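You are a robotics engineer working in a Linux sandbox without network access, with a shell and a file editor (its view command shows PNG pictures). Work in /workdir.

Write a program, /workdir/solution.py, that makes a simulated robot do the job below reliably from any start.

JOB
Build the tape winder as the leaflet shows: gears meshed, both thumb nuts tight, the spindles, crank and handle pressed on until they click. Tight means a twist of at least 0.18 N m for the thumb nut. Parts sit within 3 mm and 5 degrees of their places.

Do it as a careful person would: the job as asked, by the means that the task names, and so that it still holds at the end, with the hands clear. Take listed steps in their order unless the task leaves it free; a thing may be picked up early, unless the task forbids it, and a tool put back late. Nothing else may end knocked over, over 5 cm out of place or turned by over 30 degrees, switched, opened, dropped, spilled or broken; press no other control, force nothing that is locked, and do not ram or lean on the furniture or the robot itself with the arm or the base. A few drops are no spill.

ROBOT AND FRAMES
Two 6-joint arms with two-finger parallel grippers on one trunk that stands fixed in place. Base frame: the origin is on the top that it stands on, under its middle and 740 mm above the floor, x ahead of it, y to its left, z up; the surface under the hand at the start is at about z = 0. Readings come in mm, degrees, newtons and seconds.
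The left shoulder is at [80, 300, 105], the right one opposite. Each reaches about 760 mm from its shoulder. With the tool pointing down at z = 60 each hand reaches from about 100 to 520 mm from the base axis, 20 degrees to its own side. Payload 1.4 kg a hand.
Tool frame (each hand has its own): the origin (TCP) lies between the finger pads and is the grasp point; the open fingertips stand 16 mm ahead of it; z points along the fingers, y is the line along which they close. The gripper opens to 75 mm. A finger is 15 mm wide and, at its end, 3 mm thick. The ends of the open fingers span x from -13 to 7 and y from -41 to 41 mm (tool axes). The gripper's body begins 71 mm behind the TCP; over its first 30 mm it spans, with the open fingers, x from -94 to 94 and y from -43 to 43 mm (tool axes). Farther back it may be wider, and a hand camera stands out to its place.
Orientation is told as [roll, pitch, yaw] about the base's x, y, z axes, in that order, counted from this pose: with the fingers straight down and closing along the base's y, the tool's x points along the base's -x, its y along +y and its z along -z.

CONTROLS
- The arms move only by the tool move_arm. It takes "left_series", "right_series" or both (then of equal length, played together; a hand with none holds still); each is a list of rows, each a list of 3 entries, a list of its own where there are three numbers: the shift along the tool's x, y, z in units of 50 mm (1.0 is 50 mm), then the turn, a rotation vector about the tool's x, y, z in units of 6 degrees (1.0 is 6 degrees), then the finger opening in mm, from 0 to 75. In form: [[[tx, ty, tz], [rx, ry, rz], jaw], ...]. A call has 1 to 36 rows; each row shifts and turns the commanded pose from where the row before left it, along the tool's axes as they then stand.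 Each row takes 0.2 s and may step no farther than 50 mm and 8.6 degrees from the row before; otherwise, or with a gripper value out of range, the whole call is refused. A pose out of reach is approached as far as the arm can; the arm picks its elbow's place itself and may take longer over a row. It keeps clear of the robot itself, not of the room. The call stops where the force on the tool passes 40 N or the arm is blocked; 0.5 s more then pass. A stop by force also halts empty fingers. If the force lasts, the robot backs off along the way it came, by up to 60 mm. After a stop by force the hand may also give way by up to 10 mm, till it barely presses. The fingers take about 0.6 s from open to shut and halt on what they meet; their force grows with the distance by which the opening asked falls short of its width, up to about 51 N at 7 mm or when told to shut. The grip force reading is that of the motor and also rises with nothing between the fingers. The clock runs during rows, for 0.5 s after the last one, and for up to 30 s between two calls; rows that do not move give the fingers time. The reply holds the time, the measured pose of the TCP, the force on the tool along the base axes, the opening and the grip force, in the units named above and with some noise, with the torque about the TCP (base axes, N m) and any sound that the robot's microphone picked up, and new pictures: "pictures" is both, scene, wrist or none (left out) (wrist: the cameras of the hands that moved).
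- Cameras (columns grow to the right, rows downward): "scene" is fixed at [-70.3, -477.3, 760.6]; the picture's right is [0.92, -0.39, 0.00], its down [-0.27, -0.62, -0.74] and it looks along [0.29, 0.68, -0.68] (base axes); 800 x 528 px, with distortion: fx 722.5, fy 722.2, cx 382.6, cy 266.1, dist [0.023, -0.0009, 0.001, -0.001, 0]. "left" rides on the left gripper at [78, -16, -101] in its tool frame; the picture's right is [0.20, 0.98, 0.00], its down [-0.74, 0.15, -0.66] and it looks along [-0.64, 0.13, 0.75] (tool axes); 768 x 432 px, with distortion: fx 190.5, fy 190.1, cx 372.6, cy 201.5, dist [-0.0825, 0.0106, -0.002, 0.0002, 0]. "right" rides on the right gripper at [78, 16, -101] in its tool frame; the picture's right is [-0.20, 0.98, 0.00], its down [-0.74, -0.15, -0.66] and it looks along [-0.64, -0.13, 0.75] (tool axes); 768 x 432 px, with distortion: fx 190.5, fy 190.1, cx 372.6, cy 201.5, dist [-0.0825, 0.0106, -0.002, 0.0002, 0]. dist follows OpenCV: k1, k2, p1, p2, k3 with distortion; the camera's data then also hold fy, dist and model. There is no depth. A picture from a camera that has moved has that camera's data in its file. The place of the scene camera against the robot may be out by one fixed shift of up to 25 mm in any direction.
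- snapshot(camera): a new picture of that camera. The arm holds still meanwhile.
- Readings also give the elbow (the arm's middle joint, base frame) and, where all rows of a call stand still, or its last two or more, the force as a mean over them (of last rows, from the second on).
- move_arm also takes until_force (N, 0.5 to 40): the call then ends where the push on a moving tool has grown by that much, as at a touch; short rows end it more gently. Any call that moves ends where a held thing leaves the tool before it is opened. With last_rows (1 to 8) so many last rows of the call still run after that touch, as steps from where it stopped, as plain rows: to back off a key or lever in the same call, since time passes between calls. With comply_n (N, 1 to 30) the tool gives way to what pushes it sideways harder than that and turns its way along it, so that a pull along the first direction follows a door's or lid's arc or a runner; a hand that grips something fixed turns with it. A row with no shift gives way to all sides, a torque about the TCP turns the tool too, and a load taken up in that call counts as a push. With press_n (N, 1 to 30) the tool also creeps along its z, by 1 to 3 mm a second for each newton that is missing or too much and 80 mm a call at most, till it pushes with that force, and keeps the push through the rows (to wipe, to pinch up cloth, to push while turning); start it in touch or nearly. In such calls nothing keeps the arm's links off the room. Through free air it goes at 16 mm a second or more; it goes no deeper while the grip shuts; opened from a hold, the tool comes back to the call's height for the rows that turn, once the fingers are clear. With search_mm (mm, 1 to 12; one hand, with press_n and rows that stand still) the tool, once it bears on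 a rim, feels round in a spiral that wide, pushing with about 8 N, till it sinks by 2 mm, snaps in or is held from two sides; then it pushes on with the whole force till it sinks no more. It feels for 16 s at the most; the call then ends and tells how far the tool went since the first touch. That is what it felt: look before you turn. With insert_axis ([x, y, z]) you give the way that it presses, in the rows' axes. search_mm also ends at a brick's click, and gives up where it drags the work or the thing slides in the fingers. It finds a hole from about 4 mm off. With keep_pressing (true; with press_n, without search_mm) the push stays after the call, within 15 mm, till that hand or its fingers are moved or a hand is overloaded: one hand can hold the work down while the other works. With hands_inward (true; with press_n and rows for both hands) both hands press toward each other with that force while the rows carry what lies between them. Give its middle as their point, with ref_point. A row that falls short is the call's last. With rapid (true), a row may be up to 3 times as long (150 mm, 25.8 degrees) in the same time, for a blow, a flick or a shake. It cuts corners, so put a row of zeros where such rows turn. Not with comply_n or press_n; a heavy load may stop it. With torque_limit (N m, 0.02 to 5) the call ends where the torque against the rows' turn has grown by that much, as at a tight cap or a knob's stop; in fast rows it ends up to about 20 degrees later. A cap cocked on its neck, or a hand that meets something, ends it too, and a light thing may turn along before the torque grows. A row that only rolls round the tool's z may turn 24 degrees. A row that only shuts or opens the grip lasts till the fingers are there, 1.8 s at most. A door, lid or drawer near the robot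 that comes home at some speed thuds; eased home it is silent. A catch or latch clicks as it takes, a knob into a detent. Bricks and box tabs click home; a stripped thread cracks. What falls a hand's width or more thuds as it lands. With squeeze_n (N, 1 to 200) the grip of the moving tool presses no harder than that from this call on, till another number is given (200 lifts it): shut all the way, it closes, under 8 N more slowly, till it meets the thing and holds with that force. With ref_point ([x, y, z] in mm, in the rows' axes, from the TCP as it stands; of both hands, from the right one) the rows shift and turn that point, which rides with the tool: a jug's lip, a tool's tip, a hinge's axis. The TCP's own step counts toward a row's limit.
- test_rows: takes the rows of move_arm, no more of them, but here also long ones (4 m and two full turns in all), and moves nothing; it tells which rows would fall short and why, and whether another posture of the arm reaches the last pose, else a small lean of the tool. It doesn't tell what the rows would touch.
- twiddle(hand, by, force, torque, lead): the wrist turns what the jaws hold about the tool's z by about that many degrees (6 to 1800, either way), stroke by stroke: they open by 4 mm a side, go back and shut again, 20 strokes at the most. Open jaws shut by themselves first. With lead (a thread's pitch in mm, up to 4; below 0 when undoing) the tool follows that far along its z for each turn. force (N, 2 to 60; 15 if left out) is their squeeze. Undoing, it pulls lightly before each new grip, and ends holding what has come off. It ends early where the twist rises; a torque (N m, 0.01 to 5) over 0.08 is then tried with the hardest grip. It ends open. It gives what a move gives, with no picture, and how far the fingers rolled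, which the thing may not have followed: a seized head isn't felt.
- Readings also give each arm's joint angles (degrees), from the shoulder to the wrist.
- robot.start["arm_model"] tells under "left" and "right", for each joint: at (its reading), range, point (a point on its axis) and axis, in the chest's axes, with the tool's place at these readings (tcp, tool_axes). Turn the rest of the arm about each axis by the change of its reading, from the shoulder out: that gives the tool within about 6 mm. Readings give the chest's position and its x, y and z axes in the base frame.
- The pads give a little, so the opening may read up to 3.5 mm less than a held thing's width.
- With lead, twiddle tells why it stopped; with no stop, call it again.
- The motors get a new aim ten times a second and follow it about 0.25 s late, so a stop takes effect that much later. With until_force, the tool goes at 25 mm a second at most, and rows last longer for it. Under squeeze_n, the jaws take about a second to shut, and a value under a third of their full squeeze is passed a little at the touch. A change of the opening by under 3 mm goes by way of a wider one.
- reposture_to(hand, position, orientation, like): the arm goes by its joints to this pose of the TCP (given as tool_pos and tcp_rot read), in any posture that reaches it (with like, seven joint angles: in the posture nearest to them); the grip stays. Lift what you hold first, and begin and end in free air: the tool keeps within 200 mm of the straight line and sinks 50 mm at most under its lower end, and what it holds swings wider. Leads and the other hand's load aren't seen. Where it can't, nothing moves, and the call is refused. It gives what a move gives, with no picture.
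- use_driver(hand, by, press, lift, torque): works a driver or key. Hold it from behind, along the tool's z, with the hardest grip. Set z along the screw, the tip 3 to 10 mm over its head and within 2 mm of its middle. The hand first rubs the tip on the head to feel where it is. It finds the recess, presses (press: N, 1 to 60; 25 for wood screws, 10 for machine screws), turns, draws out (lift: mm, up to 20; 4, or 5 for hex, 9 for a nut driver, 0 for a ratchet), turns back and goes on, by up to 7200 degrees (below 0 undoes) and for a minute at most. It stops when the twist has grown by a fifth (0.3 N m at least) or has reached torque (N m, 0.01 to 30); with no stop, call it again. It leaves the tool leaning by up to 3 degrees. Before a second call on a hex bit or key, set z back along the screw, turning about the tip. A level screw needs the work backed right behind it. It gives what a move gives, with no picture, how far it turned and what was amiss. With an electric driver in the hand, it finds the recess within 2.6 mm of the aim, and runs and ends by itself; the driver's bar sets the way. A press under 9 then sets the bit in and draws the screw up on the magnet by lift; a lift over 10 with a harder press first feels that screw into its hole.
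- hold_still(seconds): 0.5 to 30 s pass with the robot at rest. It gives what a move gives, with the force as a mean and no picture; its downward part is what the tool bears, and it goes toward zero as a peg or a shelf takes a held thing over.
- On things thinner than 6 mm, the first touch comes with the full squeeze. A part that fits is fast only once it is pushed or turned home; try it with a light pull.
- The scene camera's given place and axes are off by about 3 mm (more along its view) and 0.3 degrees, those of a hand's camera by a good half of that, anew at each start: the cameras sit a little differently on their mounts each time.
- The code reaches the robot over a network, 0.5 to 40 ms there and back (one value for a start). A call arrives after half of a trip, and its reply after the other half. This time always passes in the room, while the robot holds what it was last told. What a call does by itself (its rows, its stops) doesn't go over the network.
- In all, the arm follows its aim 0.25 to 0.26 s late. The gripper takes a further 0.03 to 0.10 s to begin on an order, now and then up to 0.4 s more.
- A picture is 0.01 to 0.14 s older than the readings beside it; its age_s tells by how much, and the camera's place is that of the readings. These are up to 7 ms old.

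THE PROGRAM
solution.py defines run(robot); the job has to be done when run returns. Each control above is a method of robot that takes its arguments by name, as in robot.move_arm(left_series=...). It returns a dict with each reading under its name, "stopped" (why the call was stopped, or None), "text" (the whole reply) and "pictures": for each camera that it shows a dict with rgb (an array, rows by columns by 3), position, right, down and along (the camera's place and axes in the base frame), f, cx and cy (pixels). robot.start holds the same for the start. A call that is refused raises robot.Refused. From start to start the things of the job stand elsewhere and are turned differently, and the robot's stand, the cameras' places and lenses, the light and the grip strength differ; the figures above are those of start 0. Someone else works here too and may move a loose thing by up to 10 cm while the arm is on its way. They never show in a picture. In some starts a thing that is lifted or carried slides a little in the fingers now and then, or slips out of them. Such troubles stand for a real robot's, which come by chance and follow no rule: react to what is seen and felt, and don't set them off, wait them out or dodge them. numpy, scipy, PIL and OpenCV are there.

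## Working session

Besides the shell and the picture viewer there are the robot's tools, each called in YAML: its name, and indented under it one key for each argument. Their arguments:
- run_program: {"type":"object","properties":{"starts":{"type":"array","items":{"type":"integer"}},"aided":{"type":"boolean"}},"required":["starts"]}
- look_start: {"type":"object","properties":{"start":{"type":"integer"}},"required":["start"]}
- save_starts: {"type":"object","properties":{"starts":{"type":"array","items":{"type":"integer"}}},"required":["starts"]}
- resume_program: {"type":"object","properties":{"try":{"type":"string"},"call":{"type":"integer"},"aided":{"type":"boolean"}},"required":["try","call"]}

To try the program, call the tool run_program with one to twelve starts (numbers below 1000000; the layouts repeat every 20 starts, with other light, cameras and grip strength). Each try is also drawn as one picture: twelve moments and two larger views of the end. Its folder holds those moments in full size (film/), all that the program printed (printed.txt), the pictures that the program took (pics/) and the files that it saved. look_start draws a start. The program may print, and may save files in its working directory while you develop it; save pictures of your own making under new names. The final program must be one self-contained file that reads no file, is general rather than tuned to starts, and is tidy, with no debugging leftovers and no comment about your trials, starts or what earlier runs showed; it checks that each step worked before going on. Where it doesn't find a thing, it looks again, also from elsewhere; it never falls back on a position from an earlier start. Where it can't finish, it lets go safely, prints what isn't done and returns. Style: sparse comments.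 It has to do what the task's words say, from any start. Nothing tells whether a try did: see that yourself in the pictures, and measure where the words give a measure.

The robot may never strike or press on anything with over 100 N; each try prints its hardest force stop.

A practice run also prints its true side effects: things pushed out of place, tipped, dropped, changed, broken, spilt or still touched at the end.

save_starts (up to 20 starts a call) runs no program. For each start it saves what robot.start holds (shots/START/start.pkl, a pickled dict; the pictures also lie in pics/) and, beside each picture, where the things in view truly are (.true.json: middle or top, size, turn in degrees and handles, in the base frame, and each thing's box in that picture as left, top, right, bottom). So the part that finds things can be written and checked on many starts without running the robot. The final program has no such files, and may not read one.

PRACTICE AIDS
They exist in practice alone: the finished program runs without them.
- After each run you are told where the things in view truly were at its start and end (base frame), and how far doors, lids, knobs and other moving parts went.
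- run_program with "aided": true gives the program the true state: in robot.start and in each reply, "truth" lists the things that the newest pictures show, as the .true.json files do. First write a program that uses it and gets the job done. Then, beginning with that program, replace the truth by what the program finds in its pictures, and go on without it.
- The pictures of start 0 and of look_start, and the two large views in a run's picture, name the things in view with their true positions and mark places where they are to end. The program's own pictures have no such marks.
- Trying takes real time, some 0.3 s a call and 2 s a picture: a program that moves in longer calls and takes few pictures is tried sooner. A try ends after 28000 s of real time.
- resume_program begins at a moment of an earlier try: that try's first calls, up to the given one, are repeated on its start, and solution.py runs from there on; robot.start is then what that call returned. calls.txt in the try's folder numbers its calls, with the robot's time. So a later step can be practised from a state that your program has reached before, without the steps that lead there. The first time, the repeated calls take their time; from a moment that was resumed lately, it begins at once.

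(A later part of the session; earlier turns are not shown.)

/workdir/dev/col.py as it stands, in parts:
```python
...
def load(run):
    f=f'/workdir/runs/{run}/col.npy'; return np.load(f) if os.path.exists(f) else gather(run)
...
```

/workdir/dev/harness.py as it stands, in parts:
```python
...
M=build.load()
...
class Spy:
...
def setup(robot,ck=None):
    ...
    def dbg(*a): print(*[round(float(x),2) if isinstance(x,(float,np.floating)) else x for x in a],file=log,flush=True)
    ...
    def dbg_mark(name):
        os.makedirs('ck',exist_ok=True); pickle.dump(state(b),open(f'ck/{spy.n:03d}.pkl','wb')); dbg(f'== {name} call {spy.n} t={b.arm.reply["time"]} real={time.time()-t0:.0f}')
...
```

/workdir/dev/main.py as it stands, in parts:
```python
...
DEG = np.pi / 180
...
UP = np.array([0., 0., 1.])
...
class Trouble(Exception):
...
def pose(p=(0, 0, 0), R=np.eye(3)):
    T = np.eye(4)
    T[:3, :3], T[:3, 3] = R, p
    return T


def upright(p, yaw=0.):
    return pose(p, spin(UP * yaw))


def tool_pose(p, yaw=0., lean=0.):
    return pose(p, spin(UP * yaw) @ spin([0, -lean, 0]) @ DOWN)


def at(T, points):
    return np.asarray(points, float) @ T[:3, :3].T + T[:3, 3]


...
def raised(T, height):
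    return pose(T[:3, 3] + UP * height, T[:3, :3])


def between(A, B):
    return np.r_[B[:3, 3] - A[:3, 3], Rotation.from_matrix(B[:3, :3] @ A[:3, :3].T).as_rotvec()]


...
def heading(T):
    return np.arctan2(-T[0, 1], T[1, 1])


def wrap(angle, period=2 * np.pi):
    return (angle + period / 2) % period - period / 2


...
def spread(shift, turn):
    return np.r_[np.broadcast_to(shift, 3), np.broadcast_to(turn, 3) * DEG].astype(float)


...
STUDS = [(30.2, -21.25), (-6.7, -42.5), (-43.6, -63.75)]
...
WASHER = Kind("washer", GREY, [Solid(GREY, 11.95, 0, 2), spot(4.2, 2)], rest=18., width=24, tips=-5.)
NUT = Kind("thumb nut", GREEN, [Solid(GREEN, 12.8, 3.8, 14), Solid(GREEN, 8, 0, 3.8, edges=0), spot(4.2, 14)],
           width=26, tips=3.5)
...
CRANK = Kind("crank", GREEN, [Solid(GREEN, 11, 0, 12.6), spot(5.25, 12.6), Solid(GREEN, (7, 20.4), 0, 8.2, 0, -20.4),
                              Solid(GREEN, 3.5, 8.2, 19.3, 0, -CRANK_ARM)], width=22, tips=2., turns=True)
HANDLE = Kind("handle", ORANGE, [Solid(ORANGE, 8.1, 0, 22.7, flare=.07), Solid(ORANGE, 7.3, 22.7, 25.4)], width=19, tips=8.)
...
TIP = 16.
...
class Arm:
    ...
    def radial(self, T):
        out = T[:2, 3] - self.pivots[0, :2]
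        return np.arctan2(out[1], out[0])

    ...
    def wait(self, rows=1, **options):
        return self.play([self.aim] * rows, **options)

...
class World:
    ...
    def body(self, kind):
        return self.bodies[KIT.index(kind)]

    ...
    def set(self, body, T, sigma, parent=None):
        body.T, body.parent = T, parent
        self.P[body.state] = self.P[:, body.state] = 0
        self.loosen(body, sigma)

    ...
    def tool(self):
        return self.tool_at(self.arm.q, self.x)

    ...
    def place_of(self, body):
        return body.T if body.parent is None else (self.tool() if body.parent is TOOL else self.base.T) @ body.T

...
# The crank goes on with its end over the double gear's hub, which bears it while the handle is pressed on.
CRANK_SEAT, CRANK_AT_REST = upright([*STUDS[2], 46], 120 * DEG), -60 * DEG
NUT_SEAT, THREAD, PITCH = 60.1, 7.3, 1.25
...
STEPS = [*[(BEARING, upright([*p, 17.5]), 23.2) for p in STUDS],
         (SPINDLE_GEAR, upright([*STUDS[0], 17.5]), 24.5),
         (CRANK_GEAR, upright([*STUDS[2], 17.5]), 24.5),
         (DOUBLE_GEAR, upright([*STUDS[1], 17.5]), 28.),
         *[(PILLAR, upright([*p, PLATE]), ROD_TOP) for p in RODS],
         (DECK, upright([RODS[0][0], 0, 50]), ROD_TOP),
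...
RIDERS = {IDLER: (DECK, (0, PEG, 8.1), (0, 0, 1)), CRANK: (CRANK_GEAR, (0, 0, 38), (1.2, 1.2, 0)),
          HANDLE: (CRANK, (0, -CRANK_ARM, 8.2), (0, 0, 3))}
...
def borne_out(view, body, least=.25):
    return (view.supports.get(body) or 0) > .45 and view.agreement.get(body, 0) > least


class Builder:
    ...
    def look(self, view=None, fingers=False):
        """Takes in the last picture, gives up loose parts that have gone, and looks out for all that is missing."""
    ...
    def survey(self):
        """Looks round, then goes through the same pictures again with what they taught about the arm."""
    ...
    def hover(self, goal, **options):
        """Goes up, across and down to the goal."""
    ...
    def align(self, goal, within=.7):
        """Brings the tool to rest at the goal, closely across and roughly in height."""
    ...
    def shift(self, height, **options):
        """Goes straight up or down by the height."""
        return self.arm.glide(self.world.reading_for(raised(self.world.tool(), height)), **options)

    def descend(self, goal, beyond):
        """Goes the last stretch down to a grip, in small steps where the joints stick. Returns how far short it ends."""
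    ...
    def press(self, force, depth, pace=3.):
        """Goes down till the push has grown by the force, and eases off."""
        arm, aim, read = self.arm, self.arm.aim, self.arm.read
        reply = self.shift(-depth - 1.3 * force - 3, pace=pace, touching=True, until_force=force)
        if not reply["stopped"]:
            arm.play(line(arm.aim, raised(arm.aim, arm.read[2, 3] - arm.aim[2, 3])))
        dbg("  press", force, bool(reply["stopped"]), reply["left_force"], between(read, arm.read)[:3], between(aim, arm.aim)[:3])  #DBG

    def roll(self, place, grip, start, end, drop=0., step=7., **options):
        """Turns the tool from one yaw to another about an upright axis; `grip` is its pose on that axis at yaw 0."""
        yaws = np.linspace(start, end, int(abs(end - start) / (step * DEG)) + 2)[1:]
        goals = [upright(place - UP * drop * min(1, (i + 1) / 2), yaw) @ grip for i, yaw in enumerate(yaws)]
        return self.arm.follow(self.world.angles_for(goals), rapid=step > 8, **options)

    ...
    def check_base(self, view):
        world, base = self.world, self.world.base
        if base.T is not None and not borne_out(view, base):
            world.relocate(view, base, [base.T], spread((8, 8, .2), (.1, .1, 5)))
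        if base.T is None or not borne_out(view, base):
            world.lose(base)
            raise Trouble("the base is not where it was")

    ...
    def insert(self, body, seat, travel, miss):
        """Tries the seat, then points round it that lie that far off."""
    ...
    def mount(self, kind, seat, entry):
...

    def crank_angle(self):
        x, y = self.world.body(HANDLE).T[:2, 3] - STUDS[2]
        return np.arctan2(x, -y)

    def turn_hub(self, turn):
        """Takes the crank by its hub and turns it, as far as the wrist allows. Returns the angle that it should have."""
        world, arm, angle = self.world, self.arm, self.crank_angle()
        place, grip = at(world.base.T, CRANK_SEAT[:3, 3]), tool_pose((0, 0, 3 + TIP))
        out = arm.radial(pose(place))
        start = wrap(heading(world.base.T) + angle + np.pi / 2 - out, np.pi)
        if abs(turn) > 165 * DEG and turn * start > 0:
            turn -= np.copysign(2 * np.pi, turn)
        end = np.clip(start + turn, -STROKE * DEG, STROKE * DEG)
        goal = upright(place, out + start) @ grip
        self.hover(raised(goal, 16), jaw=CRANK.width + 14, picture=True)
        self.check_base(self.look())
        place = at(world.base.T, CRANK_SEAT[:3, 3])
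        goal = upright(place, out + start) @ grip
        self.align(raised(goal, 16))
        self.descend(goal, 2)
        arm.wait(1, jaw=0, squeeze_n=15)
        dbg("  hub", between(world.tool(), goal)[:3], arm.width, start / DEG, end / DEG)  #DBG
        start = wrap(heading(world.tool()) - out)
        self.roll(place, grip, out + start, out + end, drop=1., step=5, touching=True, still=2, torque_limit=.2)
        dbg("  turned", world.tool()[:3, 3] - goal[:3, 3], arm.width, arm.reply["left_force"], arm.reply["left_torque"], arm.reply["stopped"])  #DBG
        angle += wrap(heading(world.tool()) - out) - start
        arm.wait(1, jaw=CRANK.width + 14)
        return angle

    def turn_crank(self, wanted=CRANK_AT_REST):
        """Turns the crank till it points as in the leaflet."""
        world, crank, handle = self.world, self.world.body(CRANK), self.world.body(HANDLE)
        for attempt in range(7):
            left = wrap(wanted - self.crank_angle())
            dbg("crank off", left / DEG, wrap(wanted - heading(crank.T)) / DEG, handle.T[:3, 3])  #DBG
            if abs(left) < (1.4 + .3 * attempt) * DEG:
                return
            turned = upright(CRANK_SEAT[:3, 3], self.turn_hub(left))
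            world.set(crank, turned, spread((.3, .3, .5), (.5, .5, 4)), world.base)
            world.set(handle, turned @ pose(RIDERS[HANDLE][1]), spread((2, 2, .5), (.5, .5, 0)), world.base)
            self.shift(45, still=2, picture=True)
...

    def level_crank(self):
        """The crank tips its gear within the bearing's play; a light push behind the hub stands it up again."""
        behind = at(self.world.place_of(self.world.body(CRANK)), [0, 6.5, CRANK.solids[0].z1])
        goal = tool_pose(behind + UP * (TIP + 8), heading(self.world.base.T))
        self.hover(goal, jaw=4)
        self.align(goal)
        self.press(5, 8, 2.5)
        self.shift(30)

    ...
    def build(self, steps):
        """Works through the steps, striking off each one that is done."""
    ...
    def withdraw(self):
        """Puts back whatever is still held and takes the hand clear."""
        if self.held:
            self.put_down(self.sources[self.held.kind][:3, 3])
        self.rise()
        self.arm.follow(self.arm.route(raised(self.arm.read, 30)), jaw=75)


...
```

run_program:
  starts: [75,72,66,62,79,80]
  aided: true

```text
start 75: the program ran to its end; ended at 807 s after 285 calls; force stops 0; side effects: none; picture: runs/025_start75/film.png
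truly, at the start (base frame, mm): winder base middle [265.0, 187.0, 38.0], turned -97.0 degrees; ball bearing middle [239.0, 17.0, 19.0], turned -90.0 degrees; ball bearing middle [239.0, -45.0, 19.0], turned -90.0 degrees; ball bearing middle [239.0, -107.0, 19.0], turned -90.0 degrees; crank gear middle [252.0, 501.0, 28.0], turned -90.0 degrees; double gear middle [251.0, 381.0, 23.0], turned -90.0 degrees; spindle gear middle [324.0, 375.0, 32.0], turned -90.0 degrees; cassette deck middle [394.0, 439.0, 26.0], turned -90.0 degrees; pillar middle [401.0, 17.0, 26.0], turned -90.0 degrees; washer middle [293.0, 17.0, 19.0], turned -90.0 degrees; pillar middle [401.0, -45.0, 26.0], turned -90.0 degrees; washer middle [293.0, -45.0, 19.0], turned -90.0 degrees; thumb nut middle [347.0, 17.0, 16.0], turned -90.0 degrees; thumb nut middle [347.0, -45.0, 16.0], turned -90.0 degrees; drive spindle middle [293.0, -107.0, 20.0], turned -90.0 degrees; idler spindle middle [347.0, -107.0, 20.0], turned -90.0 degrees
truly, at the end (base frame, mm): winder base middle [265.0, 187.0, 38.0], turned -97.0 degrees; crank gear middle [213.0, 130.0, 37.0], turned -24.0 degrees; double gear middle [254.0, 145.0, 32.0], turned -33.0 degrees; spindle gear middle [293.0, 163.0, 41.0], turned -114.0 degrees; cassette deck middle [394.0, 439.0, 26.0], turned -90.0 degrees; pillar middle [401.0, 17.0, 26.0], turned -90.0 degrees; washer middle [293.0, 17.0, 19.0], turned -90.0 degrees; pillar middle [401.0, -45.0, 26.0], turned -90.0 degrees; washer middle [293.0, -45.0, 19.0], turned -90.0 degrees; thumb nut middle [347.0, 17.0, 16.0], turned -90.0 degrees; thumb nut middle [347.0, -45.0, 16.0], turned -90.0 degrees; drive spindle middle [293.0, -107.0, 20.0], turned -90.0 degrees; idler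 spindle middle [347.0, -107.0, 20.0], turned -90.0 degrees; crank arm middle [199.0, 123.0, 56.0], turned -156.0 degrees; crank handle middle [181.0, 115.0, 67.0], turned 132.0 degrees; winder parts board middle [320.0, -45.0, 11.0], turned -90.0 degrees

start 72: the program ran to its end; ended at 606 s after 223 calls; force stops 0; side effects: none; picture: runs/025_start72/film.png
truly, at the start (base frame, mm): winder base middle [305.0, 200.0, 38.0], turned -90.0 degrees; ball bearing middle [239.0, 17.0, 19.0], turned -90.0 degrees; ball bearing middle [239.0, -45.0, 19.0], turned -90.0 degrees; ball bearing middle [239.0, -107.0, 19.0], turned -90.0 degrees; crank gear middle [248.0, 506.0, 28.0], turned -95.0 degrees; double gear middle [238.0, 387.0, 23.0], turned -95.0 degrees; spindle gear middle [310.0, 376.0, 32.0], turned -95.0 degrees; cassette deck middle [386.0, 435.0, 26.0], turned -95.0 degrees; pillar middle [401.0, 17.0, 26.0], turned -90.0 degrees; washer middle [293.0, 17.0, 19.0], turned -90.0 degrees; pillar middle [401.0, -45.0, 26.0], turned -90.0 degrees; washer middle [293.0, -45.0, 19.0], turned -90.0 degrees; thumb nut middle [347.0, 17.0, 16.0], turned -90.0 degrees; thumb nut middle [347.0, -45.0, 16.0], turned -90.0 degrees; drive spindle middle [293.0, -107.0, 20.0], turned -90.0 degrees; idler spindle middle [347.0, -107.0, 20.0], turned -90.0 degrees
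truly, at the end (base frame, mm): winder base middle [305.0, 200.0, 38.0], turned -90.0 degrees; crank gear middle [260.0, 137.0, 37.0], turned -168.0 degrees; double gear middle [301.0, 154.0, 34.0], turned 38.0 degrees; spindle gear middle [335.0, 179.0, 41.0], turned 47.0 degrees; cassette deck middle [386.0, 435.0, 26.0], turned -95.0 degrees; pillar middle [402.0, 17.0, 26.0], turned -90.0 degrees; washer middle [294.0, 17.0, 19.0], turned -90.0 degrees; pillar middle [401.0, -45.0, 26.0], turned -90.0 degrees; washer middle [294.0, -45.0, 19.0], turned -90.0 degrees; thumb nut middle [348.0, 17.0, 16.0], turned -90.0 degrees; thumb nut middle [347.0, -45.0, 16.0], turned -90.0 degrees; drive spindle middle [293.0, -107.0, 20.0], turned -90.0 degrees; idler spindle middle [347.0, -107.0, 20.0], turned -90.0 degrees; crank arm middle [272.0, 146.0, 56.0], turned 41.0 degrees; crank handle middle [286.0, 159.0, 69.0], turned -30.0 degrees; winder parts board middle [321.0, -45.0, 11.0], turned -90.0 degrees
bearing: it does not go on
the crank does not point as in the leaflet

start 66: the program ran to its end; ended at 486 s after 167 calls; force stops 0; side effects: none; picture: runs/025_start66/film.png
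truly, at the start (base frame, mm): winder base middle [293.0, 198.0, 38.0], turned -89.0 degrees; ball bearing middle [239.0, 17.0, 19.0], turned -90.0 degrees; crank gear middle [267.0, 511.0, 28.0], turned -93.0 degrees; double gear middle [260.0, 391.0, 23.0], turned -93.0 degrees; spindle gear middle [332.0, 382.0, 32.0], turned -93.0 degrees; cassette deck middle [406.0, 442.0, 26.0], turned -93.0 degrees; pillar middle [401.0, 17.0, 26.0], turned -90.0 degrees; washer middle [293.0, 17.0, 19.0], turned -90.0 degrees; pillar middle [401.0, -45.0, 26.0], turned -90.0 degrees; washer middle [293.0, -45.0, 19.0], turned -90.0 degrees; thumb nut middle [347.0, 17.0, 16.0], turned -90.0 degrees; thumb nut middle [347.0, -45.0, 16.0], turned -90.0 degrees; drive spindle middle [293.0, -107.0, 20.0], turned -90.0 degrees; idler spindle middle [347.0, -107.0, 20.0], turned -90.0 degrees; crank arm middle [339.0, 491.0, 19.0], turned -93.0 degrees; crank handle middle [401.0, -107.0, 22.0], turned -90.0 degrees
truly, at the end (base frame, mm): winder base middle [293.0, 198.0, 38.0], turned -89.0 degrees; crank gear middle [250.0, 135.0, 38.0], turned -164.0 degrees; double gear middle [287.0, 155.0, 32.0], turned 88.0 degrees; spindle gear middle [323.0, 178.0, 41.0], turned 69.0 degrees; cassette deck middle [406.0, 442.0, 26.0], turned -93.0 degrees; pillar middle [401.0, 17.0, 26.0], turned -90.0 degrees; washer middle [293.0, 17.0, 19.0], turned -90.0 degrees; pillar middle [401.0, -45.0, 26.0], turned -90.0 degrees; washer middle [293.0, -45.0, 19.0], turned -90.0 degrees; thumb nut middle [347.0, 17.0, 16.0], turned -90.0 degrees; thumb nut middle [347.0, -45.0, 16.0], turned -90.0 degrees; drive spindle middle [293.0, -107.0, 20.0], turned -90.0 degrees; idler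 spindle middle [347.0, -107.0, 20.0], turned -90.0 degrees; crank arm middle [259.0, 149.0, 55.0], turned 51.0 degrees; crank handle middle [271.0, 165.0, 66.0], turned -22.0 degrees; winder parts board middle [320.0, -44.0, 11.0], turned -90.0 degrees
crank: it does not go on
the crank does not point as in the leaflet

start 62: the program ran to its end; ended at 504 s after 178 calls; force stops 0; side effects: none; picture: runs/025_start62/film.png
truly, at the start (base frame, mm): winder base middle [305.0, 200.0, 38.0], turned -90.0 degrees; ball bearing middle [239.0, 17.0, 19.0], turned -90.0 degrees; ball bearing middle [239.0, -45.0, 19.0], turned -90.0 degrees; ball bearing middle [239.0, -107.0, 19.0], turned -90.0 degrees; crank gear middle [271.0, 506.0, 28.0], turned -89.0 degrees; double gear middle [273.0, 386.0, 23.0], turned -89.0 degrees; spindle gear middle [346.0, 383.0, 32.0], turned -89.0 degrees; cassette deck middle [415.0, 449.0, 26.0], turned -89.0 degrees; pillar middle [401.0, 17.0, 26.0], turned -90.0 degrees; washer middle [293.0, 17.0, 19.0], turned -90.0 degrees; pillar middle [401.0, -45.0, 26.0], turned -90.0 degrees; washer middle [293.0, -45.0, 19.0], turned -90.0 degrees; thumb nut middle [347.0, 17.0, 16.0], turned -90.0 degrees; thumb nut middle [347.0, -45.0, 16.0], turned -90.0 degrees; drive spindle middle [293.0, -107.0, 20.0], turned -90.0 degrees; idler spindle middle [347.0, -107.0, 20.0], turned -90.0 degrees
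truly, at the end (base frame, mm): winder base middle [305.0, 200.0, 38.0], turned -90.0 degrees; crank gear middle [261.0, 137.0, 37.0], turned -169.0 degrees; double gear middle [300.0, 156.0, 33.0], turned 47.0 degrees; spindle gear middle [335.0, 180.0, 41.0], turned 26.0 degrees; cassette deck middle [415.0, 449.0, 26.0], turned -89.0 degrees; pillar middle [401.0, 17.0, 26.0], turned -90.0 degrees; washer middle [293.0, 17.0, 19.0], turned -90.0 degrees; pillar middle [401.0, -45.0, 26.0], turned -90.0 degrees; washer middle [293.0, -45.0, 19.0], turned -90.0 degrees; thumb nut middle [347.0, 17.0, 16.0], turned -90.0 degrees; thumb nut middle [347.0, -45.0, 16.0], turned -90.0 degrees; drive spindle middle [293.0, -107.0, 20.0], turned -90.0 degrees; idler spindle middle [347.0, -107.0, 20.0], turned -90.0 degrees; crank arm middle [272.0, 149.0, 56.0], turned 45.0 degrees; crank handle middle [286.0, 163.0, 66.0], turned 55.0 degrees; winder parts board middle [320.0, -45.0, 11.0], turned -90.0 degrees
the crank does not point as in the leaflet

start 79: the program ran to its end; ended at 430 s after 147 calls; force stops 0; side effects: none; picture: runs/025_start79/film.png
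truly, at the start (base frame, mm): winder base middle [268.0, 190.0, 38.0], turned -91.0 degrees; ball bearing middle [239.0, 17.0, 19.0], turned -90.0 degrees; ball bearing middle [239.0, -45.0, 19.0], turned -90.0 degrees; ball bearing middle [239.0, -107.0, 19.0], turned -90.0 degrees; crank gear middle [232.0, 508.0, 28.0], turned -97.0 degrees; double gear middle [218.0, 389.0, 23.0], turned -97.0 degrees; spindle gear middle [290.0, 375.0, 32.0], turned -97.0 degrees; cassette deck middle [367.0, 432.0, 26.0], turned -97.0 degrees; pillar middle [401.0, 17.0, 26.0], turned -90.0 degrees; washer middle [293.0, 17.0, 19.0], turned -90.0 degrees; pillar middle [401.0, -45.0, 26.0], turned -90.0 degrees; washer middle [293.0, -45.0, 19.0], turned -90.0 degrees; thumb nut middle [347.0, 17.0, 16.0], turned -90.0 degrees; thumb nut middle [347.0, -45.0, 16.0], turned -90.0 degrees; drive spindle middle [293.0, -107.0, 20.0], turned -90.0 degrees; idler spindle middle [347.0, -107.0, 20.0], turned -90.0 degrees
truly, at the end (base frame, mm): winder base middle [268.0, 190.0, 38.0], turned -91.0 degrees; crank gear middle [225.0, 127.0, 37.0], turned -173.0 degrees; double gear middle [261.0, 148.0, 32.0], turned 13.0 degrees; spindle gear middle [298.0, 169.0, 41.0], turned 46.0 degrees; cassette deck middle [367.0, 432.0, 26.0], turned -97.0 degrees; pillar middle [401.0, 17.0, 26.0], turned -90.0 degrees; washer middle [293.0, 17.0, 19.0], turned -90.0 degrees; pillar middle [401.0, -45.0, 26.0], turned -90.0 degrees; washer middle [293.0, -45.0, 19.0], turned -90.0 degrees; thumb nut middle [347.0, 17.0, 16.0], turned -90.0 degrees; thumb nut middle [347.0, -45.0, 16.0], turned -90.0 degrees; drive spindle middle [293.0, -107.0, 20.0], turned -90.0 degrees; idler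 spindle middle [347.0, -107.0, 20.0], turned -90.0 degrees; crank arm middle [235.0, 141.0, 55.0], turned 54.0 degrees; crank handle middle [247.0, 157.0, 65.0], turned -43.0 degrees; winder parts board middle [320.0, -45.0, 11.0], turned -90.0 degrees
crank: it does not go on
the crank does not point as in the leaflet

start 80: the program ran to its end; ended at 470 s after 164 calls; force stops 0; side effects: none; picture: runs/025_start80/film.png
truly, at the start (base frame, mm): winder base middle [305.0, 200.0, 38.0], turned -90.0 degrees; ball bearing middle [239.0, 17.0, 19.0], turned -90.0 degrees; ball bearing middle [239.0, -45.0, 19.0], turned -90.0 degrees; ball bearing middle [239.0, -107.0, 19.0], turned -90.0 degrees; crank gear middle [265.0, 532.0, 28.0], turned -98.0 degrees; double gear middle [247.0, 414.0, 23.0], turned -98.0 degrees; spindle gear middle [319.0, 398.0, 32.0], turned -98.0 degrees; cassette deck middle [397.0, 452.0, 26.0], turned -98.0 degrees; pillar middle [401.0, 17.0, 26.0], turned -90.0 degrees; washer middle [293.0, 17.0, 19.0], turned -90.0 degrees; pillar middle [401.0, -45.0, 26.0], turned -90.0 degrees; washer middle [293.0, -45.0, 19.0], turned -90.0 degrees; thumb nut middle [347.0, 17.0, 16.0], turned -90.0 degrees; thumb nut middle [347.0, -45.0, 16.0], turned -90.0 degrees; drive spindle middle [293.0, -107.0, 20.0], turned -90.0 degrees; idler spindle middle [347.0, -107.0, 20.0], turned -90.0 degrees
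truly, at the end (base frame, mm): winder base middle [305.0, 200.0, 38.0], turned -90.0 degrees; crank gear middle [262.0, 138.0, 37.0], turned 178.0 degrees; double gear middle [298.0, 158.0, 32.0], turned 28.0 degrees; spindle gear middle [335.0, 179.0, 41.0], turned 24.0 degrees; cassette deck middle [397.0, 452.0, 26.0], turned -98.0 degrees; pillar middle [401.0, 17.0, 26.0], turned -90.0 degrees; washer middle [293.0, 17.0, 19.0], turned -90.0 degrees; pillar middle [401.0, -45.0, 26.0], turned -90.0 degrees; washer middle [293.0, -45.0, 19.0], turned -90.0 degrees; thumb nut middle [347.0, 17.0, 16.0], turned -90.0 degrees; thumb nut middle [347.0, -45.0, 16.0], turned -90.0 degrees; drive spindle middle [293.0, -107.0, 20.0], turned -90.0 degrees; idler spindle middle [347.0, -107.0, 20.0], turned -90.0 degrees; crank arm middle [271.0, 152.0, 55.0], turned 53.0 degrees; crank handle middle [283.0, 168.0, 66.0], turned -18.0 degrees; winder parts board middle [320.0, -45.0, 11.0], turned -90.0 degrees
crank: it does not go on
the crank does not point as in the leaflet
```

```bash
cd /workdir; for s in 72 66 79; do echo "#### $s"; awk '/== placed handle/{f=1} f' runs/025_start$s/log.txt | grep -v "align\|at grip" | sed -e "s/('//g; s/'//g" | cut -c1-250 | head -22; done
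```

```text
#### 72
== placed handle call 140 t=397.3 real=521
crank off 177.66 179.11 [-13.75 -44.85  53.42]
   truth [crank gear, [262.0, 137.0, 37.0], -177.0, 1), double gear, [298.0, 158.0, 32.0], -160.0, 0), spindle gear, [335.0, 180.0, 41.0], -146.0, 0)]
   pic141 nu [-0.39 -0.27  0.14] spind2:0.1/0.0
  hub [ 0.8  -0.41  0.66] 20.8 70.87 -106.0
  turned [-0.52  0.22 -0.5 ] 20.7 [1.9, -1.6, -0.2] [-0.03, -0.01, 0.03] None
   truth [crank gear, [261.0, 137.0, 37.0], 6.0, 3), double gear, [299.0, 157.0, 32.0], 117.0, 0), spindle gear, [335.0, 179.0, 41.0], 134.0, 0)]
   pic148 nu [-0.16  0.14 -0.2 ] crank5:0.4/0.0
crank off -4.57 -5.43 [-72.9  -83.93  54.31]
   truth [crank gear, [261.0, 137.0, 37.0], 6.0, 3), double gear, [299.0, 157.0, 32.0], 117.0, 0), spindle gear, [335.0, 179.0, 41.0], 134.0, 0)]
   pic149 nu [-0.22 -0.18  0.5 ] spind2:0.4/0.0 doubl4:1.0/0.2
  hub [-1.25 -1.7   1.85] 20.5 73.1 68.53
  turned [ 0.49  0.81 -1.64] 20.5 [-2.3, 2.0, -0.4] [-0.06, -0.01, 0.02] None
   truth [crank gear, [260.0, 136.0, 37.0], 2.0, 3), double gear, [299.0, 157.0, 32.0], 124.0, 0), spindle gear, [335.0, 180.0, 41.0], 122.0, 0)]
   pic157 nu [0.84 0.54 0.21] spind2:0.5/0.7
crank off 0.34 -0.63 [-74.29 -81.23  54.17]
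== rest call 157 t=450.9 real=587
crank off -179.66 179.37 [-74.29 -81.23  54.17]
   truth [crank gear, [260.0, 136.0, 37.0], 2.0, 3), double gear, [299.0, 157.0, 32.0], 124.0, 0), spindle gear, [335.0, 180.0, 41.0], 122.0, 0)]
   pic158 nu [0.42 0.04 0.27] spind2:0.3/0.0 doubl4:1.0/0.2
  hub [-1.3   0.47  0.09] 20.7 68.19 -106.0
  turned [-1.56  0.87  1.62] 20.5 [0.2, -1.4, 1.2] [0.01, -0.05, 0.16] None
#### 66
== placed handle call 141 t=401.2 real=528
crank off -179.63 179.34 [-13.38 -46.56  53.33]
   truth [crank gear, [249.0, 134.0, 37.0], 175.0, 1), double gear, [286.0, 156.0, 32.0], -104.0, 0), spindle gear, [324.0, 176.0, 41.0], -130.0, 0), crank arm, [262.0, 142.0, 56.0], 31.0, 1), crank handle, [279.0, 152.0, 68.0], -43.0, 1)]
   pic142 nu [-0.16 -0.46  0.03] spind2:0.4/0.0
  hub [-0.04  0.12  1.89] 20.6 74.78 -104.85
  turned [ 0.35 -0.95  0.3 ] 20.6 [1.2, -1.1, 0.4] [-0.04, 0.04, 0.04] None
   truth [crank gear, [249.0, 133.0, 37.0], -2.0, 3), double gear, [287.0, 155.0, 32.0], 177.0, 0), spindle gear, [323.0, 178.0, 41.0], 150.0, 0), crank arm, [235.0, 125.0, 56.0], -146.0, 3), crank handle, [219.0, 114.0, 67.0], 140.0, 3)]
   pic149 nu [ 0.02  0.04 -0.63] doubl4:1.0/0.3 crank5:0.4/0.0
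crank off -2.69 -0.12 [-74.28 -83.44  54.3 ]
   truth [crank gear, [249.0, 133.0, 37.0], -2.0, 3), double gear, [287.0, 155.0, 32.0], 177.0, 0), spindle gear, [323.0, 178.0, 41.0], 150.0, 0), crank arm, [235.0, 125.0, 56.0], -146.0, 3), crank handle, [219.0, 114.0, 67.0], 140.0, 3)]
   pic151 nu [-0.03 -0.27  0.53] spind2:0.3/0.0 doubl4:1.0/0.1
  hub [ 0.24 -0.21  0.1 ] 20.4 77.89 75.2
  turned [-0.29 -0.07 -0.26] 20.4 [-2.1, 2.1, -0.2] [0.02, -0.02, 0.03] None
   truth [crank gear, [249.0, 134.0, 37.0], -4.0, 3), double gear, [287.0, 155.0, 32.0], 179.0, 0), spindle gear, [323.0, 178.0, 41.0], 147.0, 0), crank arm, [235.0, 125.0, 56.0], -148.0, 3), crank handle, [219.0, 115.0, 67.0], 138.0, 3)]
   pic158 nu [0.4  0.21 0.19] spind2:0.4/0.0 doubl4:1.0/0.2
crank off -0.43 -0.91 [-73.87 -81.53  54.15]
== rest call 158 t=455.2 real=601
crank off 179.57 179.09 [-73.87 -81.53  54.15]
   truth [crank gear, [249.0, 134.0, 37.0], -4.0, 3), double gear, [287.0, 155.0, 32.0], 179.0, 0), spindle gear, [323.0, 178.0, 41.0], 147.0, 0), crank arm, [235.0, 125.0, 56.0], -148.0, 3), crank handle, [219.0, 115.0, 67.0], 138.0, 3)]
   pic159 nu [ 0.14 -0.05  0.3 ] spind2:0.3/0.0 doubl4:1.0/0.1
  hub [-0.22  1.08  0.83] 20.4 75.64 -104.8
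  turned [-0.36  0.84  0.41] 20.6 [1.2, -2.3, 1.2] [0.01, -0.01, 0.21] None
#### 79
== placed handle call 125 t=363.0 real=488
crank off 179.58 179.07 [-13.1  -45.85  53.57]
   truth [crank gear, [225.0, 127.0, 37.0], 164.0, 1), double gear, [261.0, 148.0, 32.0], -174.0, 0), spindle gear, [298.0, 169.0, 41.0], -143.0, 0)]
   pic126 nu [-0.62 -0.11  0.02] spind2:0.5/0.6
  hub [-1.21  0.    0.68] 20.3 76.63 -103.79
  turned [-0.55 -0.68 -0.55] 20.3 [2.0, -2.5, 1.3] [-0.06, 0.07, 0.06] None
   truth [crank gear, [224.0, 126.0, 37.0], -16.0, 3), double gear, [262.0, 147.0, 32.0], 110.0, 0), spindle gear, [298.0, 169.0, 41.0], 123.0, 0)]
   pic136 nu [ 0.39  0.14 -0.44] 
crank off -1.59 -0.84 [-74.35 -82.66  54.23]
== rest call 136 t=395.6 real=531
crank off 178.41 179.16 [-74.35 -82.66  54.23]
   truth [crank gear, [224.0, 126.0, 37.0], -16.0, 3), double gear, [262.0, 147.0, 32.0], 110.0, 0), spindle gear, [298.0, 169.0, 41.0], 123.0, 0)]
   pic137 nu [0.01 0.04 0.47] doubl4:1.0/0.1
  hub [-0.61 -0.87  0.94] 20.4 77.83 -103.76
  turned [-0.92  0.44 -0.04] 20.6 [-0.9, -2.6, 1.0] [0.02, -0.11, 0.2] None
   truth [crank gear, [225.0, 127.0, 37.0], -173.0, 5), double gear, [261.0, 148.0, 32.0], 13.0, 0), spindle gear, [298.0, 169.0, 41.0], 46.0, 0)]
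   pic145 nu [-0.1  -0.28  0.01] crank5:0.7/0.3 handl17:0.3/0.0
```

```bash
cd /workdir; python3 - <<'E'
import sys; sys.path.insert(0,'dev'); from ed import sub
s=open('src/f_job.py').read()
a=s.index('    def crank_angle(self):'); b=s.index('    def level_crank(self):')
new='''    def crank_angle(self):
        x, y = self.world.body(HANDLE).T[:2, 3] - STUDS[2]
        return np.arctan2(x, -y) % (2 * np.pi)

    def turn_hub(self, wanted):
        """Takes the crank by its hub, with its arm on the camera's side, and turns it. Returns the angle reached."""
        world, arm, grip = self.world, self.arm, tool_pose((0, 0, 3 + TIP))
        axis = world.base.T @ CRANK_SEAT
        out = arm.radial(axis)
        yaw = out + np.clip(wrap(heading(world.base.T) + self.crank_angle() + np.pi / 2 - out), -100 * DEG, 100 * DEG)
        self.hover(upright(axis[:3, 3] + UP * 16, yaw) @ grip, jaw=CRANK.width + 14, picture=True)
        self.check_base(self.look())
        place, turn = at(world.base.T, CRANK_SEAT[:3, 3]), wanted - self.crank_angle()
        goal = upright(place, yaw) @ grip
        self.align(raised(goal, 16))
        if self.descend(goal, 2) > 4:
            raise Trouble("something is in the fingers' way")
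        arm.wait(1, jaw=0, squeeze_n=15)
        dbg("  hub", between(world.tool(), goal)[:3], arm.width, (yaw - out) / DEG, turn / DEG)  #DBG
        yaw = heading(world.tool())
        self.roll(place, grip, yaw, yaw + turn, drop=1., step=5, touching=True, still=2, torque_limit=.2)
        dbg("  turned", world.tool()[:3, 3] - goal[:3, 3], arm.width, arm.reply["left_force"], arm.reply["left_torque"], arm.reply["stopped"])  #DBG
        arm.wait(1, jaw=CRANK.width + 14)
        return wanted + wrap(heading(world.tool()) - yaw - turn)

    def turn_crank(self, wanted=CRANK_AT_REST):
        """Turns the crank, on the side away from the deck, till it points as in the leaflet."""
        world, crank, handle = self.world, self.world.body(CRANK), self.world.body(HANDLE)
        for attempt in range(6):
            dbg("crank off", (wanted - self.crank_angle()) / DEG, wrap(wanted - heading(crank.T)) / DEG, handle.T[:3, 3])  #DBG
            if abs(wanted - self.crank_angle()) < (1.4 + .3 * attempt) * DEG:
                return
            turned = upright(CRANK_SEAT[:3, 3], self.turn_hub(wanted))
            world.set(crank, turned, spread((.3, .3, .5), (.5, .5, 4)), world.base)
            world.set(handle, turned @ pose(RIDERS[HANDLE][1]), spread((2, 2, .5), (.5, .5, 0)), world.base)
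            self.shift(45, still=2, picture=True)
            if not borne_out(self.look(), handle, .15):
                break
        raise Trouble("the crank does not point as in the leaflet")

'''
open('src/f_job.py','w').write(s[:a]+new+s[b:])
sub('f','120 * DEG), -60 * DEG','120 * DEG), 300 * DEG')
E
cat > solution.py <<'E'
import sys; sys.path.insert(0,'/workdir/dev')
from harness import *
from main import *
def watch(b):
    for t in (.5,8,25):
        b.robot.hold_still(seconds=t); b.arm.wait(1,picture=True)
def run(robot):
    b=setup(robot); b.survey(); b.sources[NUT]=upright([*np.mean([o.T[:2,3] for o in b.world.bodies if o.kind in (NUT,WASHER) and o.T is not None],0),9])
    b.build([STEPS[i] for i in (0,1,2,3,4,5,15)])
    b.mount(*STEPS[16])
    try:
        for k,(off,f) in enumerate(((6.5,5),(9,5),(4,9),(9,9),(12,5))):
            if k: b.turn_crank(160*DEG); M.dbg_mark('back')
            b.turn_crank(); M.dbg_mark(f'rest {off} {f}')
            behind = at(b.world.place_of(b.world.body(CRANK)), [0, off, CRANK.solids[0].z1])
            goal = tool_pose(behind + UP * (TIP + 8), heading(b.world.base.T))
            b.hover(goal, jaw=4); b.align(goal); b.press(f, 8, 2.5); b.shift(30); b.arm.wait(1,jaw=60)
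            watch(b); M.dbg_mark('watched')
    except Trouble as e: print(e)
    b.withdraw()
E
python3 -c "
import sys; sys.path.insert(0,'dev'); import build; build.load()"
```

```text
(no output)
```

run_program:
  starts: [75,72,66,62,79,80]
  aided: true

```text
start 75: the program ran to its end; ended at 825 s after 256 calls; force stops 0; side effects: none; picture: runs/026_start75/film.png
truly, at the start (base frame, mm): winder base middle [265.0, 187.0, 38.0], turned -97.0 degrees; ball bearing middle [239.0, 17.0, 19.0], turned -90.0 degrees; ball bearing middle [239.0, -45.0, 19.0], turned -90.0 degrees; ball bearing middle [239.0, -107.0, 19.0], turned -90.0 degrees; crank gear middle [252.0, 501.0, 28.0], turned -90.0 degrees; double gear middle [251.0, 381.0, 23.0], turned -90.0 degrees; spindle gear middle [324.0, 375.0, 32.0], turned -90.0 degrees; cassette deck middle [394.0, 439.0, 26.0], turned -90.0 degrees; pillar middle [401.0, 17.0, 26.0], turned -90.0 degrees; washer middle [293.0, 17.0, 19.0], turned -90.0 degrees; pillar middle [401.0, -45.0, 26.0], turned -90.0 degrees; washer middle [293.0, -45.0, 19.0], turned -90.0 degrees; thumb nut middle [347.0, 17.0, 16.0], turned -90.0 degrees; thumb nut middle [347.0, -45.0, 16.0], turned -90.0 degrees; drive spindle middle [293.0, -107.0, 20.0], turned -90.0 degrees; idler spindle middle [347.0, -107.0, 20.0], turned -90.0 degrees
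truly, at the end (base frame, mm): winder base middle [265.0, 187.0, 38.0], turned -97.0 degrees; crank gear middle [213.0, 128.0, 37.0], turned 0.0 degrees; double gear middle [253.0, 146.0, 32.0], turned -32.0 degrees; spindle gear middle [293.0, 162.0, 41.0], turned -21.0 degrees; cassette deck middle [394.0, 439.0, 26.0], turned -90.0 degrees; pillar middle [401.0, 17.0, 26.0], turned -90.0 degrees; washer middle [293.0, 17.0, 19.0], turned -90.0 degrees; pillar middle [401.0, -45.0, 26.0], turned -90.0 degrees; washer middle [293.0, -45.0, 19.0], turned -90.0 degrees; thumb nut middle [347.0, 17.0, 16.0], turned -90.0 degrees; thumb nut middle [347.0, -45.0, 16.0], turned -90.0 degrees; drive spindle middle [293.0, -107.0, 20.0], turned -90.0 degrees; idler spindle middle [347.0, -107.0, 20.0], turned -90.0 degrees; crank arm middle [199.0, 121.0, 56.0], turned -157.0 degrees; crank handle middle [181.0, 114.0, 67.0], turned 132.0 degrees; winder parts board middle [320.0, -45.0, 11.0], turned -90.0 degrees

start 72: the program ran to its end; ended at 984 s after 318 calls; force stops 0; side effects: none; picture: runs/026_start72/film.png
truly, at the start (base frame, mm): winder base middle [305.0, 200.0, 38.0], turned -90.0 degrees; ball bearing middle [239.0, 17.0, 19.0], turned -90.0 degrees; ball bearing middle [239.0, -45.0, 19.0], turned -90.0 degrees; ball bearing middle [239.0, -107.0, 19.0], turned -90.0 degrees; crank gear middle [248.0, 506.0, 28.0], turned -95.0 degrees; double gear middle [238.0, 387.0, 23.0], turned -95.0 degrees; spindle gear middle [310.0, 376.0, 32.0], turned -95.0 degrees; cassette deck middle [386.0, 435.0, 26.0], turned -95.0 degrees; pillar middle [401.0, 17.0, 26.0], turned -90.0 degrees; washer middle [293.0, 17.0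, 19.0], turned -90.0 degrees; pillar middle [401.0, -45.0, 26.0], turned -90.0 degrees; washer middle [293.0, -45.0, 19.0], turned -90.0 degrees; thumb nut middle [347.0, 17.0, 16.0], turned -90.0 degrees; thumb nut middle [347.0, -45.0, 16.0], turned -90.0 degrees; drive spindle middle [293.0, -107.0, 20.0], turned -90.0 degrees; idler spindle middle [347.0, -107.0, 20.0], turned -90.0 degrees
truly, at the end (base frame, mm): winder base middle [305.0, 200.0, 38.0], turned -90.0 degrees; crank gear middle [261.0, 135.0, 37.0], turned 4.0 degrees; double gear middle [298.0, 158.0, 32.0], turned -90.0 degrees; spindle gear middle [336.0, 178.0, 41.0], turned -63.0 degrees; cassette deck middle [386.0, 435.0, 26.0], turned -95.0 degrees; pillar middle [401.0, 17.0, 26.0], turned -90.0 degrees; washer middle [293.0, 17.0, 19.0], turned -90.0 degrees; pillar middle [401.0, -45.0, 26.0], turned -90.0 degrees; washer middle [293.0, -45.0, 19.0], turned -90.0 degrees; thumb nut middle [347.0, 17.0, 16.0], turned -90.0 degrees; thumb nut middle [347.0, -45.0, 16.0], turned -90.0 degrees; drive spindle middle [293.0, -107.0, 20.0], turned -90.0 degrees; idler spindle middle [347.0, -107.0, 20.0], turned -90.0 degrees; crank arm middle [247.0, 127.0, 56.0], turned -150.0 degrees; crank handle middle [230.0, 117.0, 67.0], turned 27.0 degrees; winder parts board middle [320.0, -45.0, 11.0], turned -90.0 degrees
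bearing: it does not go on
double gear: it does not go on
crank: it does not go on
handle: it does not go on

start 66: the program ran to its end; ended at 899 s after 279 calls; force stops 0; side effects: none; picture: runs/026_start66/film.png
truly, at the start (base frame, mm): winder base middle [293.0, 198.0, 38.0], turned -89.0 degrees; ball bearing middle [239.0, 17.0, 19.0], turned -90.0 degrees; crank gear middle [267.0, 511.0, 28.0], turned -93.0 degrees; double gear middle [260.0, 391.0, 23.0], turned -93.0 degrees; spindle gear middle [332.0, 382.0, 32.0], turned -93.0 degrees; cassette deck middle [406.0, 442.0, 26.0], turned -93.0 degrees; pillar middle [401.0, 17.0, 26.0], turned -90.0 degrees; washer middle [293.0, 17.0, 19.0], turned -90.0 degrees; pillar middle [401.0, -45.0, 26.0], turned -90.0 degrees; washer middle [293.0, -45.0, 19.0], turned -90.0 degrees; thumb nut middle [347.0, 17.0, 16.0], turned -90.0 degrees; thumb nut middle [347.0, -45.0, 16.0], turned -90.0 degrees; drive spindle middle [293.0, -107.0, 20.0], turned -90.0 degrees; idler spindle middle [347.0, -107.0, 20.0], turned -90.0 degrees; crank arm middle [339.0, 491.0, 19.0], turned -93.0 degrees; crank handle middle [401.0, -107.0, 22.0], turned -90.0 degrees
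truly, at the end (base frame, mm): winder base middle [293.0, 198.0, 38.0], turned -89.0 degrees; crank gear middle [248.0, 132.0, 37.0], turned -21.0 degrees; double gear middle [286.0, 156.0, 32.0], turned -69.0 degrees; spindle gear middle [324.0, 176.0, 41.0], turned -74.0 degrees; cassette deck middle [406.0, 442.0, 26.0], turned -93.0 degrees; pillar middle [401.0, 17.0, 26.0], turned -90.0 degrees; washer middle [293.0, 18.0, 19.0], turned -90.0 degrees; pillar middle [401.0, -45.0, 26.0], turned -90.0 degrees; washer middle [293.0, -44.0, 19.0], turned -90.0 degrees; thumb nut middle [347.0, 18.0, 16.0], turned -90.0 degrees; thumb nut middle [347.0, -44.0, 16.0], turned -90.0 degrees; drive spindle middle [293.0, -106.0, 20.0], turned -90.0 degrees; idler spindle middle [347.0, -106.0, 20.0], turned -90.0 degrees; crank arm middle [235.0, 124.0, 55.0], turned -150.0 degrees; crank handle middle [218.0, 115.0, 67.0], turned 115.0 degrees; winder parts board middle [320.0, -44.0, 11.0], turned -90.0 degrees
crank: it does not go on

start 62: the program ran to its end; ended at 846 s after 261 calls; force stops 0; side effects: none; picture: runs/026_start62/film.png
truly, at the start (base frame, mm): winder base middle [305.0, 200.0, 38.0], turned -90.0 degrees; ball bearing middle [239.0, 17.0, 19.0], turned -90.0 degrees; ball bearing middle [239.0, -45.0, 19.0], turned -90.0 degrees; ball bearing middle [239.0, -107.0, 19.0], turned -90.0 degrees; crank gear middle [271.0, 506.0, 28.0], turned -89.0 degrees; double gear middle [273.0, 386.0, 23.0], turned -89.0 degrees; spindle gear middle [346.0, 383.0, 32.0], turned -89.0 degrees; cassette deck middle [415.0, 449.0, 26.0], turned -89.0 degrees; pillar middle [401.0, 17.0, 26.0], turned -90.0 degrees;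 washer middle [293.0, 17.0, 19.0], turned -90.0 degrees; pillar middle [401.0, -45.0, 26.0], turned -90.0 degrees; washer middle [293.0, -45.0, 19.0], turned -90.0 degrees; thumb nut middle [347.0, 17.0, 16.0], turned -90.0 degrees; thumb nut middle [347.0, -45.0, 16.0], turned -90.0 degrees; drive spindle middle [293.0, -107.0, 20.0], turned -90.0 degrees; idler spindle middle [347.0, -107.0, 20.0], turned -90.0 degrees
truly, at the end (base frame, mm): winder base middle [305.0, 200.0, 38.0], turned -90.0 degrees; crank gear middle [260.0, 135.0, 37.0], turned -78.0 degrees; double gear middle [298.0, 158.0, 32.0], turned -72.0 degrees; spindle gear middle [336.0, 178.0, 41.0], turned -49.0 degrees; cassette deck middle [415.0, 449.0, 26.0], turned -89.0 degrees; pillar middle [401.0, 17.0, 26.0], turned -90.0 degrees; washer middle [293.0, 17.0, 19.0], turned -90.0 degrees; pillar middle [401.0, -45.0, 26.0], turned -90.0 degrees; washer middle [293.0, -45.0, 19.0], turned -90.0 degrees; thumb nut middle [347.0, 17.0, 16.0], turned -90.0 degrees; thumb nut middle [347.0, -45.0, 16.0], turned -90.0 degrees; drive spindle middle [293.0, -107.0, 20.0], turned -90.0 degrees; idler spindle middle [347.0, -107.0, 20.0], turned -90.0 degrees; crank arm middle [246.0, 127.0, 56.0], turned -150.0 degrees; crank handle middle [230.0, 118.0, 67.0], turned -141.0 degrees; winder parts board middle [320.0, -45.0, 11.0], turned -90.0 degrees
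crank gear: it does not go on
crank: it does not go on

start 79: the program ran to its end; ended at 820 s after 255 calls; force stops 0; side effects: none; picture: runs/026_start79/film.png
truly, at the start (base frame, mm): winder base middle [268.0, 190.0, 38.0], turned -91.0 degrees; ball bearing middle [239.0, 17.0, 19.0], turned -90.0 degrees; ball bearing middle [239.0, -45.0, 19.0], turned -90.0 degrees; ball bearing middle [239.0, -107.0, 19.0], turned -90.0 degrees; crank gear middle [232.0, 508.0, 28.0], turned -97.0 degrees; double gear middle [218.0, 389.0, 23.0], turned -97.0 degrees; spindle gear middle [290.0, 375.0, 32.0], turned -97.0 degrees; cassette deck middle [367.0, 432.0, 26.0], turned -97.0 degrees; pillar middle [401.0, 17.0, 26.0], turned -90.0 degrees; washer middle [293.0, 17.0, 19.0], turned -90.0 degrees; pillar middle [401.0, -45.0, 26.0], turned -90.0 degrees; washer middle [293.0, -45.0, 19.0], turned -90.0 degrees; thumb nut middle [347.0, 17.0, 16.0], turned -90.0 degrees; thumb nut middle [347.0, -45.0, 16.0], turned -90.0 degrees; drive spindle middle [293.0, -107.0, 20.0], turned -90.0 degrees; idler spindle middle [347.0, -107.0, 20.0], turned -90.0 degrees
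truly, at the end (base frame, mm): winder base middle [268.0, 190.0, 38.0], turned -91.0 degrees; crank gear middle [223.0, 126.0, 37.0], turned -19.0 degrees; double gear middle [261.0, 148.0, 32.0], turned -100.0 degrees; spindle gear middle [299.0, 168.0, 41.0], turned -50.0 degrees; cassette deck middle [367.0, 432.0, 26.0], turned -97.0 degrees; pillar middle [401.0, 17.0, 26.0], turned -90.0 degrees; washer middle [293.0, 17.0, 19.0], turned -90.0 degrees; pillar middle [401.0, -45.0, 26.0], turned -90.0 degrees; washer middle [293.0, -45.0, 19.0], turned -90.0 degrees; thumb nut middle [347.0, 17.0, 16.0], turned -90.0 degrees; thumb nut middle [347.0, -45.0, 16.0], turned -90.0 degrees; drive spindle middle [293.0, -107.0, 20.0], turned -90.0 degrees; idler spindle middle [347.0, -107.0, 20.0], turned -90.0 degrees; crank arm middle [209.0, 118.0, 56.0], turned -151.0 degrees; crank handle middle [193.0, 109.0, 67.0], turned 171.0 degrees; winder parts board middle [320.0, -45.0, 11.0], turned -90.0 degrees

start 80: the program ran to its end; ended at 815 s after 251 calls; force stops 0; side effects: none; picture: runs/026_start80/film.png
truly, at the start (base frame, mm): winder base middle [305.0, 200.0, 38.0], turned -90.0 degrees; ball bearing middle [239.0, 17.0, 19.0], turned -90.0 degrees; ball bearing middle [239.0, -45.0, 19.0], turned -90.0 degrees; ball bearing middle [239.0, -107.0, 19.0], turned -90.0 degrees; crank gear middle [265.0, 532.0, 28.0], turned -98.0 degrees; double gear middle [247.0, 414.0, 23.0], turned -98.0 degrees; spindle gear middle [319.0, 398.0, 32.0], turned -98.0 degrees; cassette deck middle [397.0, 452.0, 26.0], turned -98.0 degrees; pillar middle [401.0, 17.0, 26.0], turned -90.0 degrees; washer middle [293.0, 17.0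, 19.0], turned -90.0 degrees; pillar middle [401.0, -45.0, 26.0], turned -90.0 degrees; washer middle [293.0, -45.0, 19.0], turned -90.0 degrees; thumb nut middle [347.0, 17.0, 16.0], turned -90.0 degrees; thumb nut middle [347.0, -45.0, 16.0], turned -90.0 degrees; drive spindle middle [293.0, -107.0, 20.0], turned -90.0 degrees; idler spindle middle [347.0, -107.0, 20.0], turned -90.0 degrees
truly, at the end (base frame, mm): winder base middle [305.0, 200.0, 38.0], turned -90.0 degrees; crank gear middle [260.0, 135.0, 37.0], turned -13.0 degrees; double gear middle [297.0, 158.0, 32.0], turned -86.0 degrees; spindle gear middle [336.0, 178.0, 41.0], turned -49.0 degrees; cassette deck middle [398.0, 452.0, 26.0], turned -98.0 degrees; pillar middle [401.0, 17.0, 26.0], turned -90.0 degrees; washer middle [293.0, 17.0, 19.0], turned -90.0 degrees; pillar middle [401.0, -45.0, 26.0], turned -90.0 degrees; washer middle [293.0, -45.0, 19.0], turned -90.0 degrees; thumb nut middle [347.0, 17.0, 16.0], turned -90.0 degrees; thumb nut middle [347.0, -45.0, 16.0], turned -90.0 degrees; drive spindle middle [293.0, -107.0, 20.0], turned -90.0 degrees; idler spindle middle [347.0, -107.0, 20.0], turned -90.0 degrees; crank arm middle [246.0, 128.0, 56.0], turned -151.0 degrees; crank handle middle [229.0, 118.0, 67.0], turned 180.0 degrees; winder parts board middle [320.0, -45.0, 11.0], turned -90.0 degrees
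```

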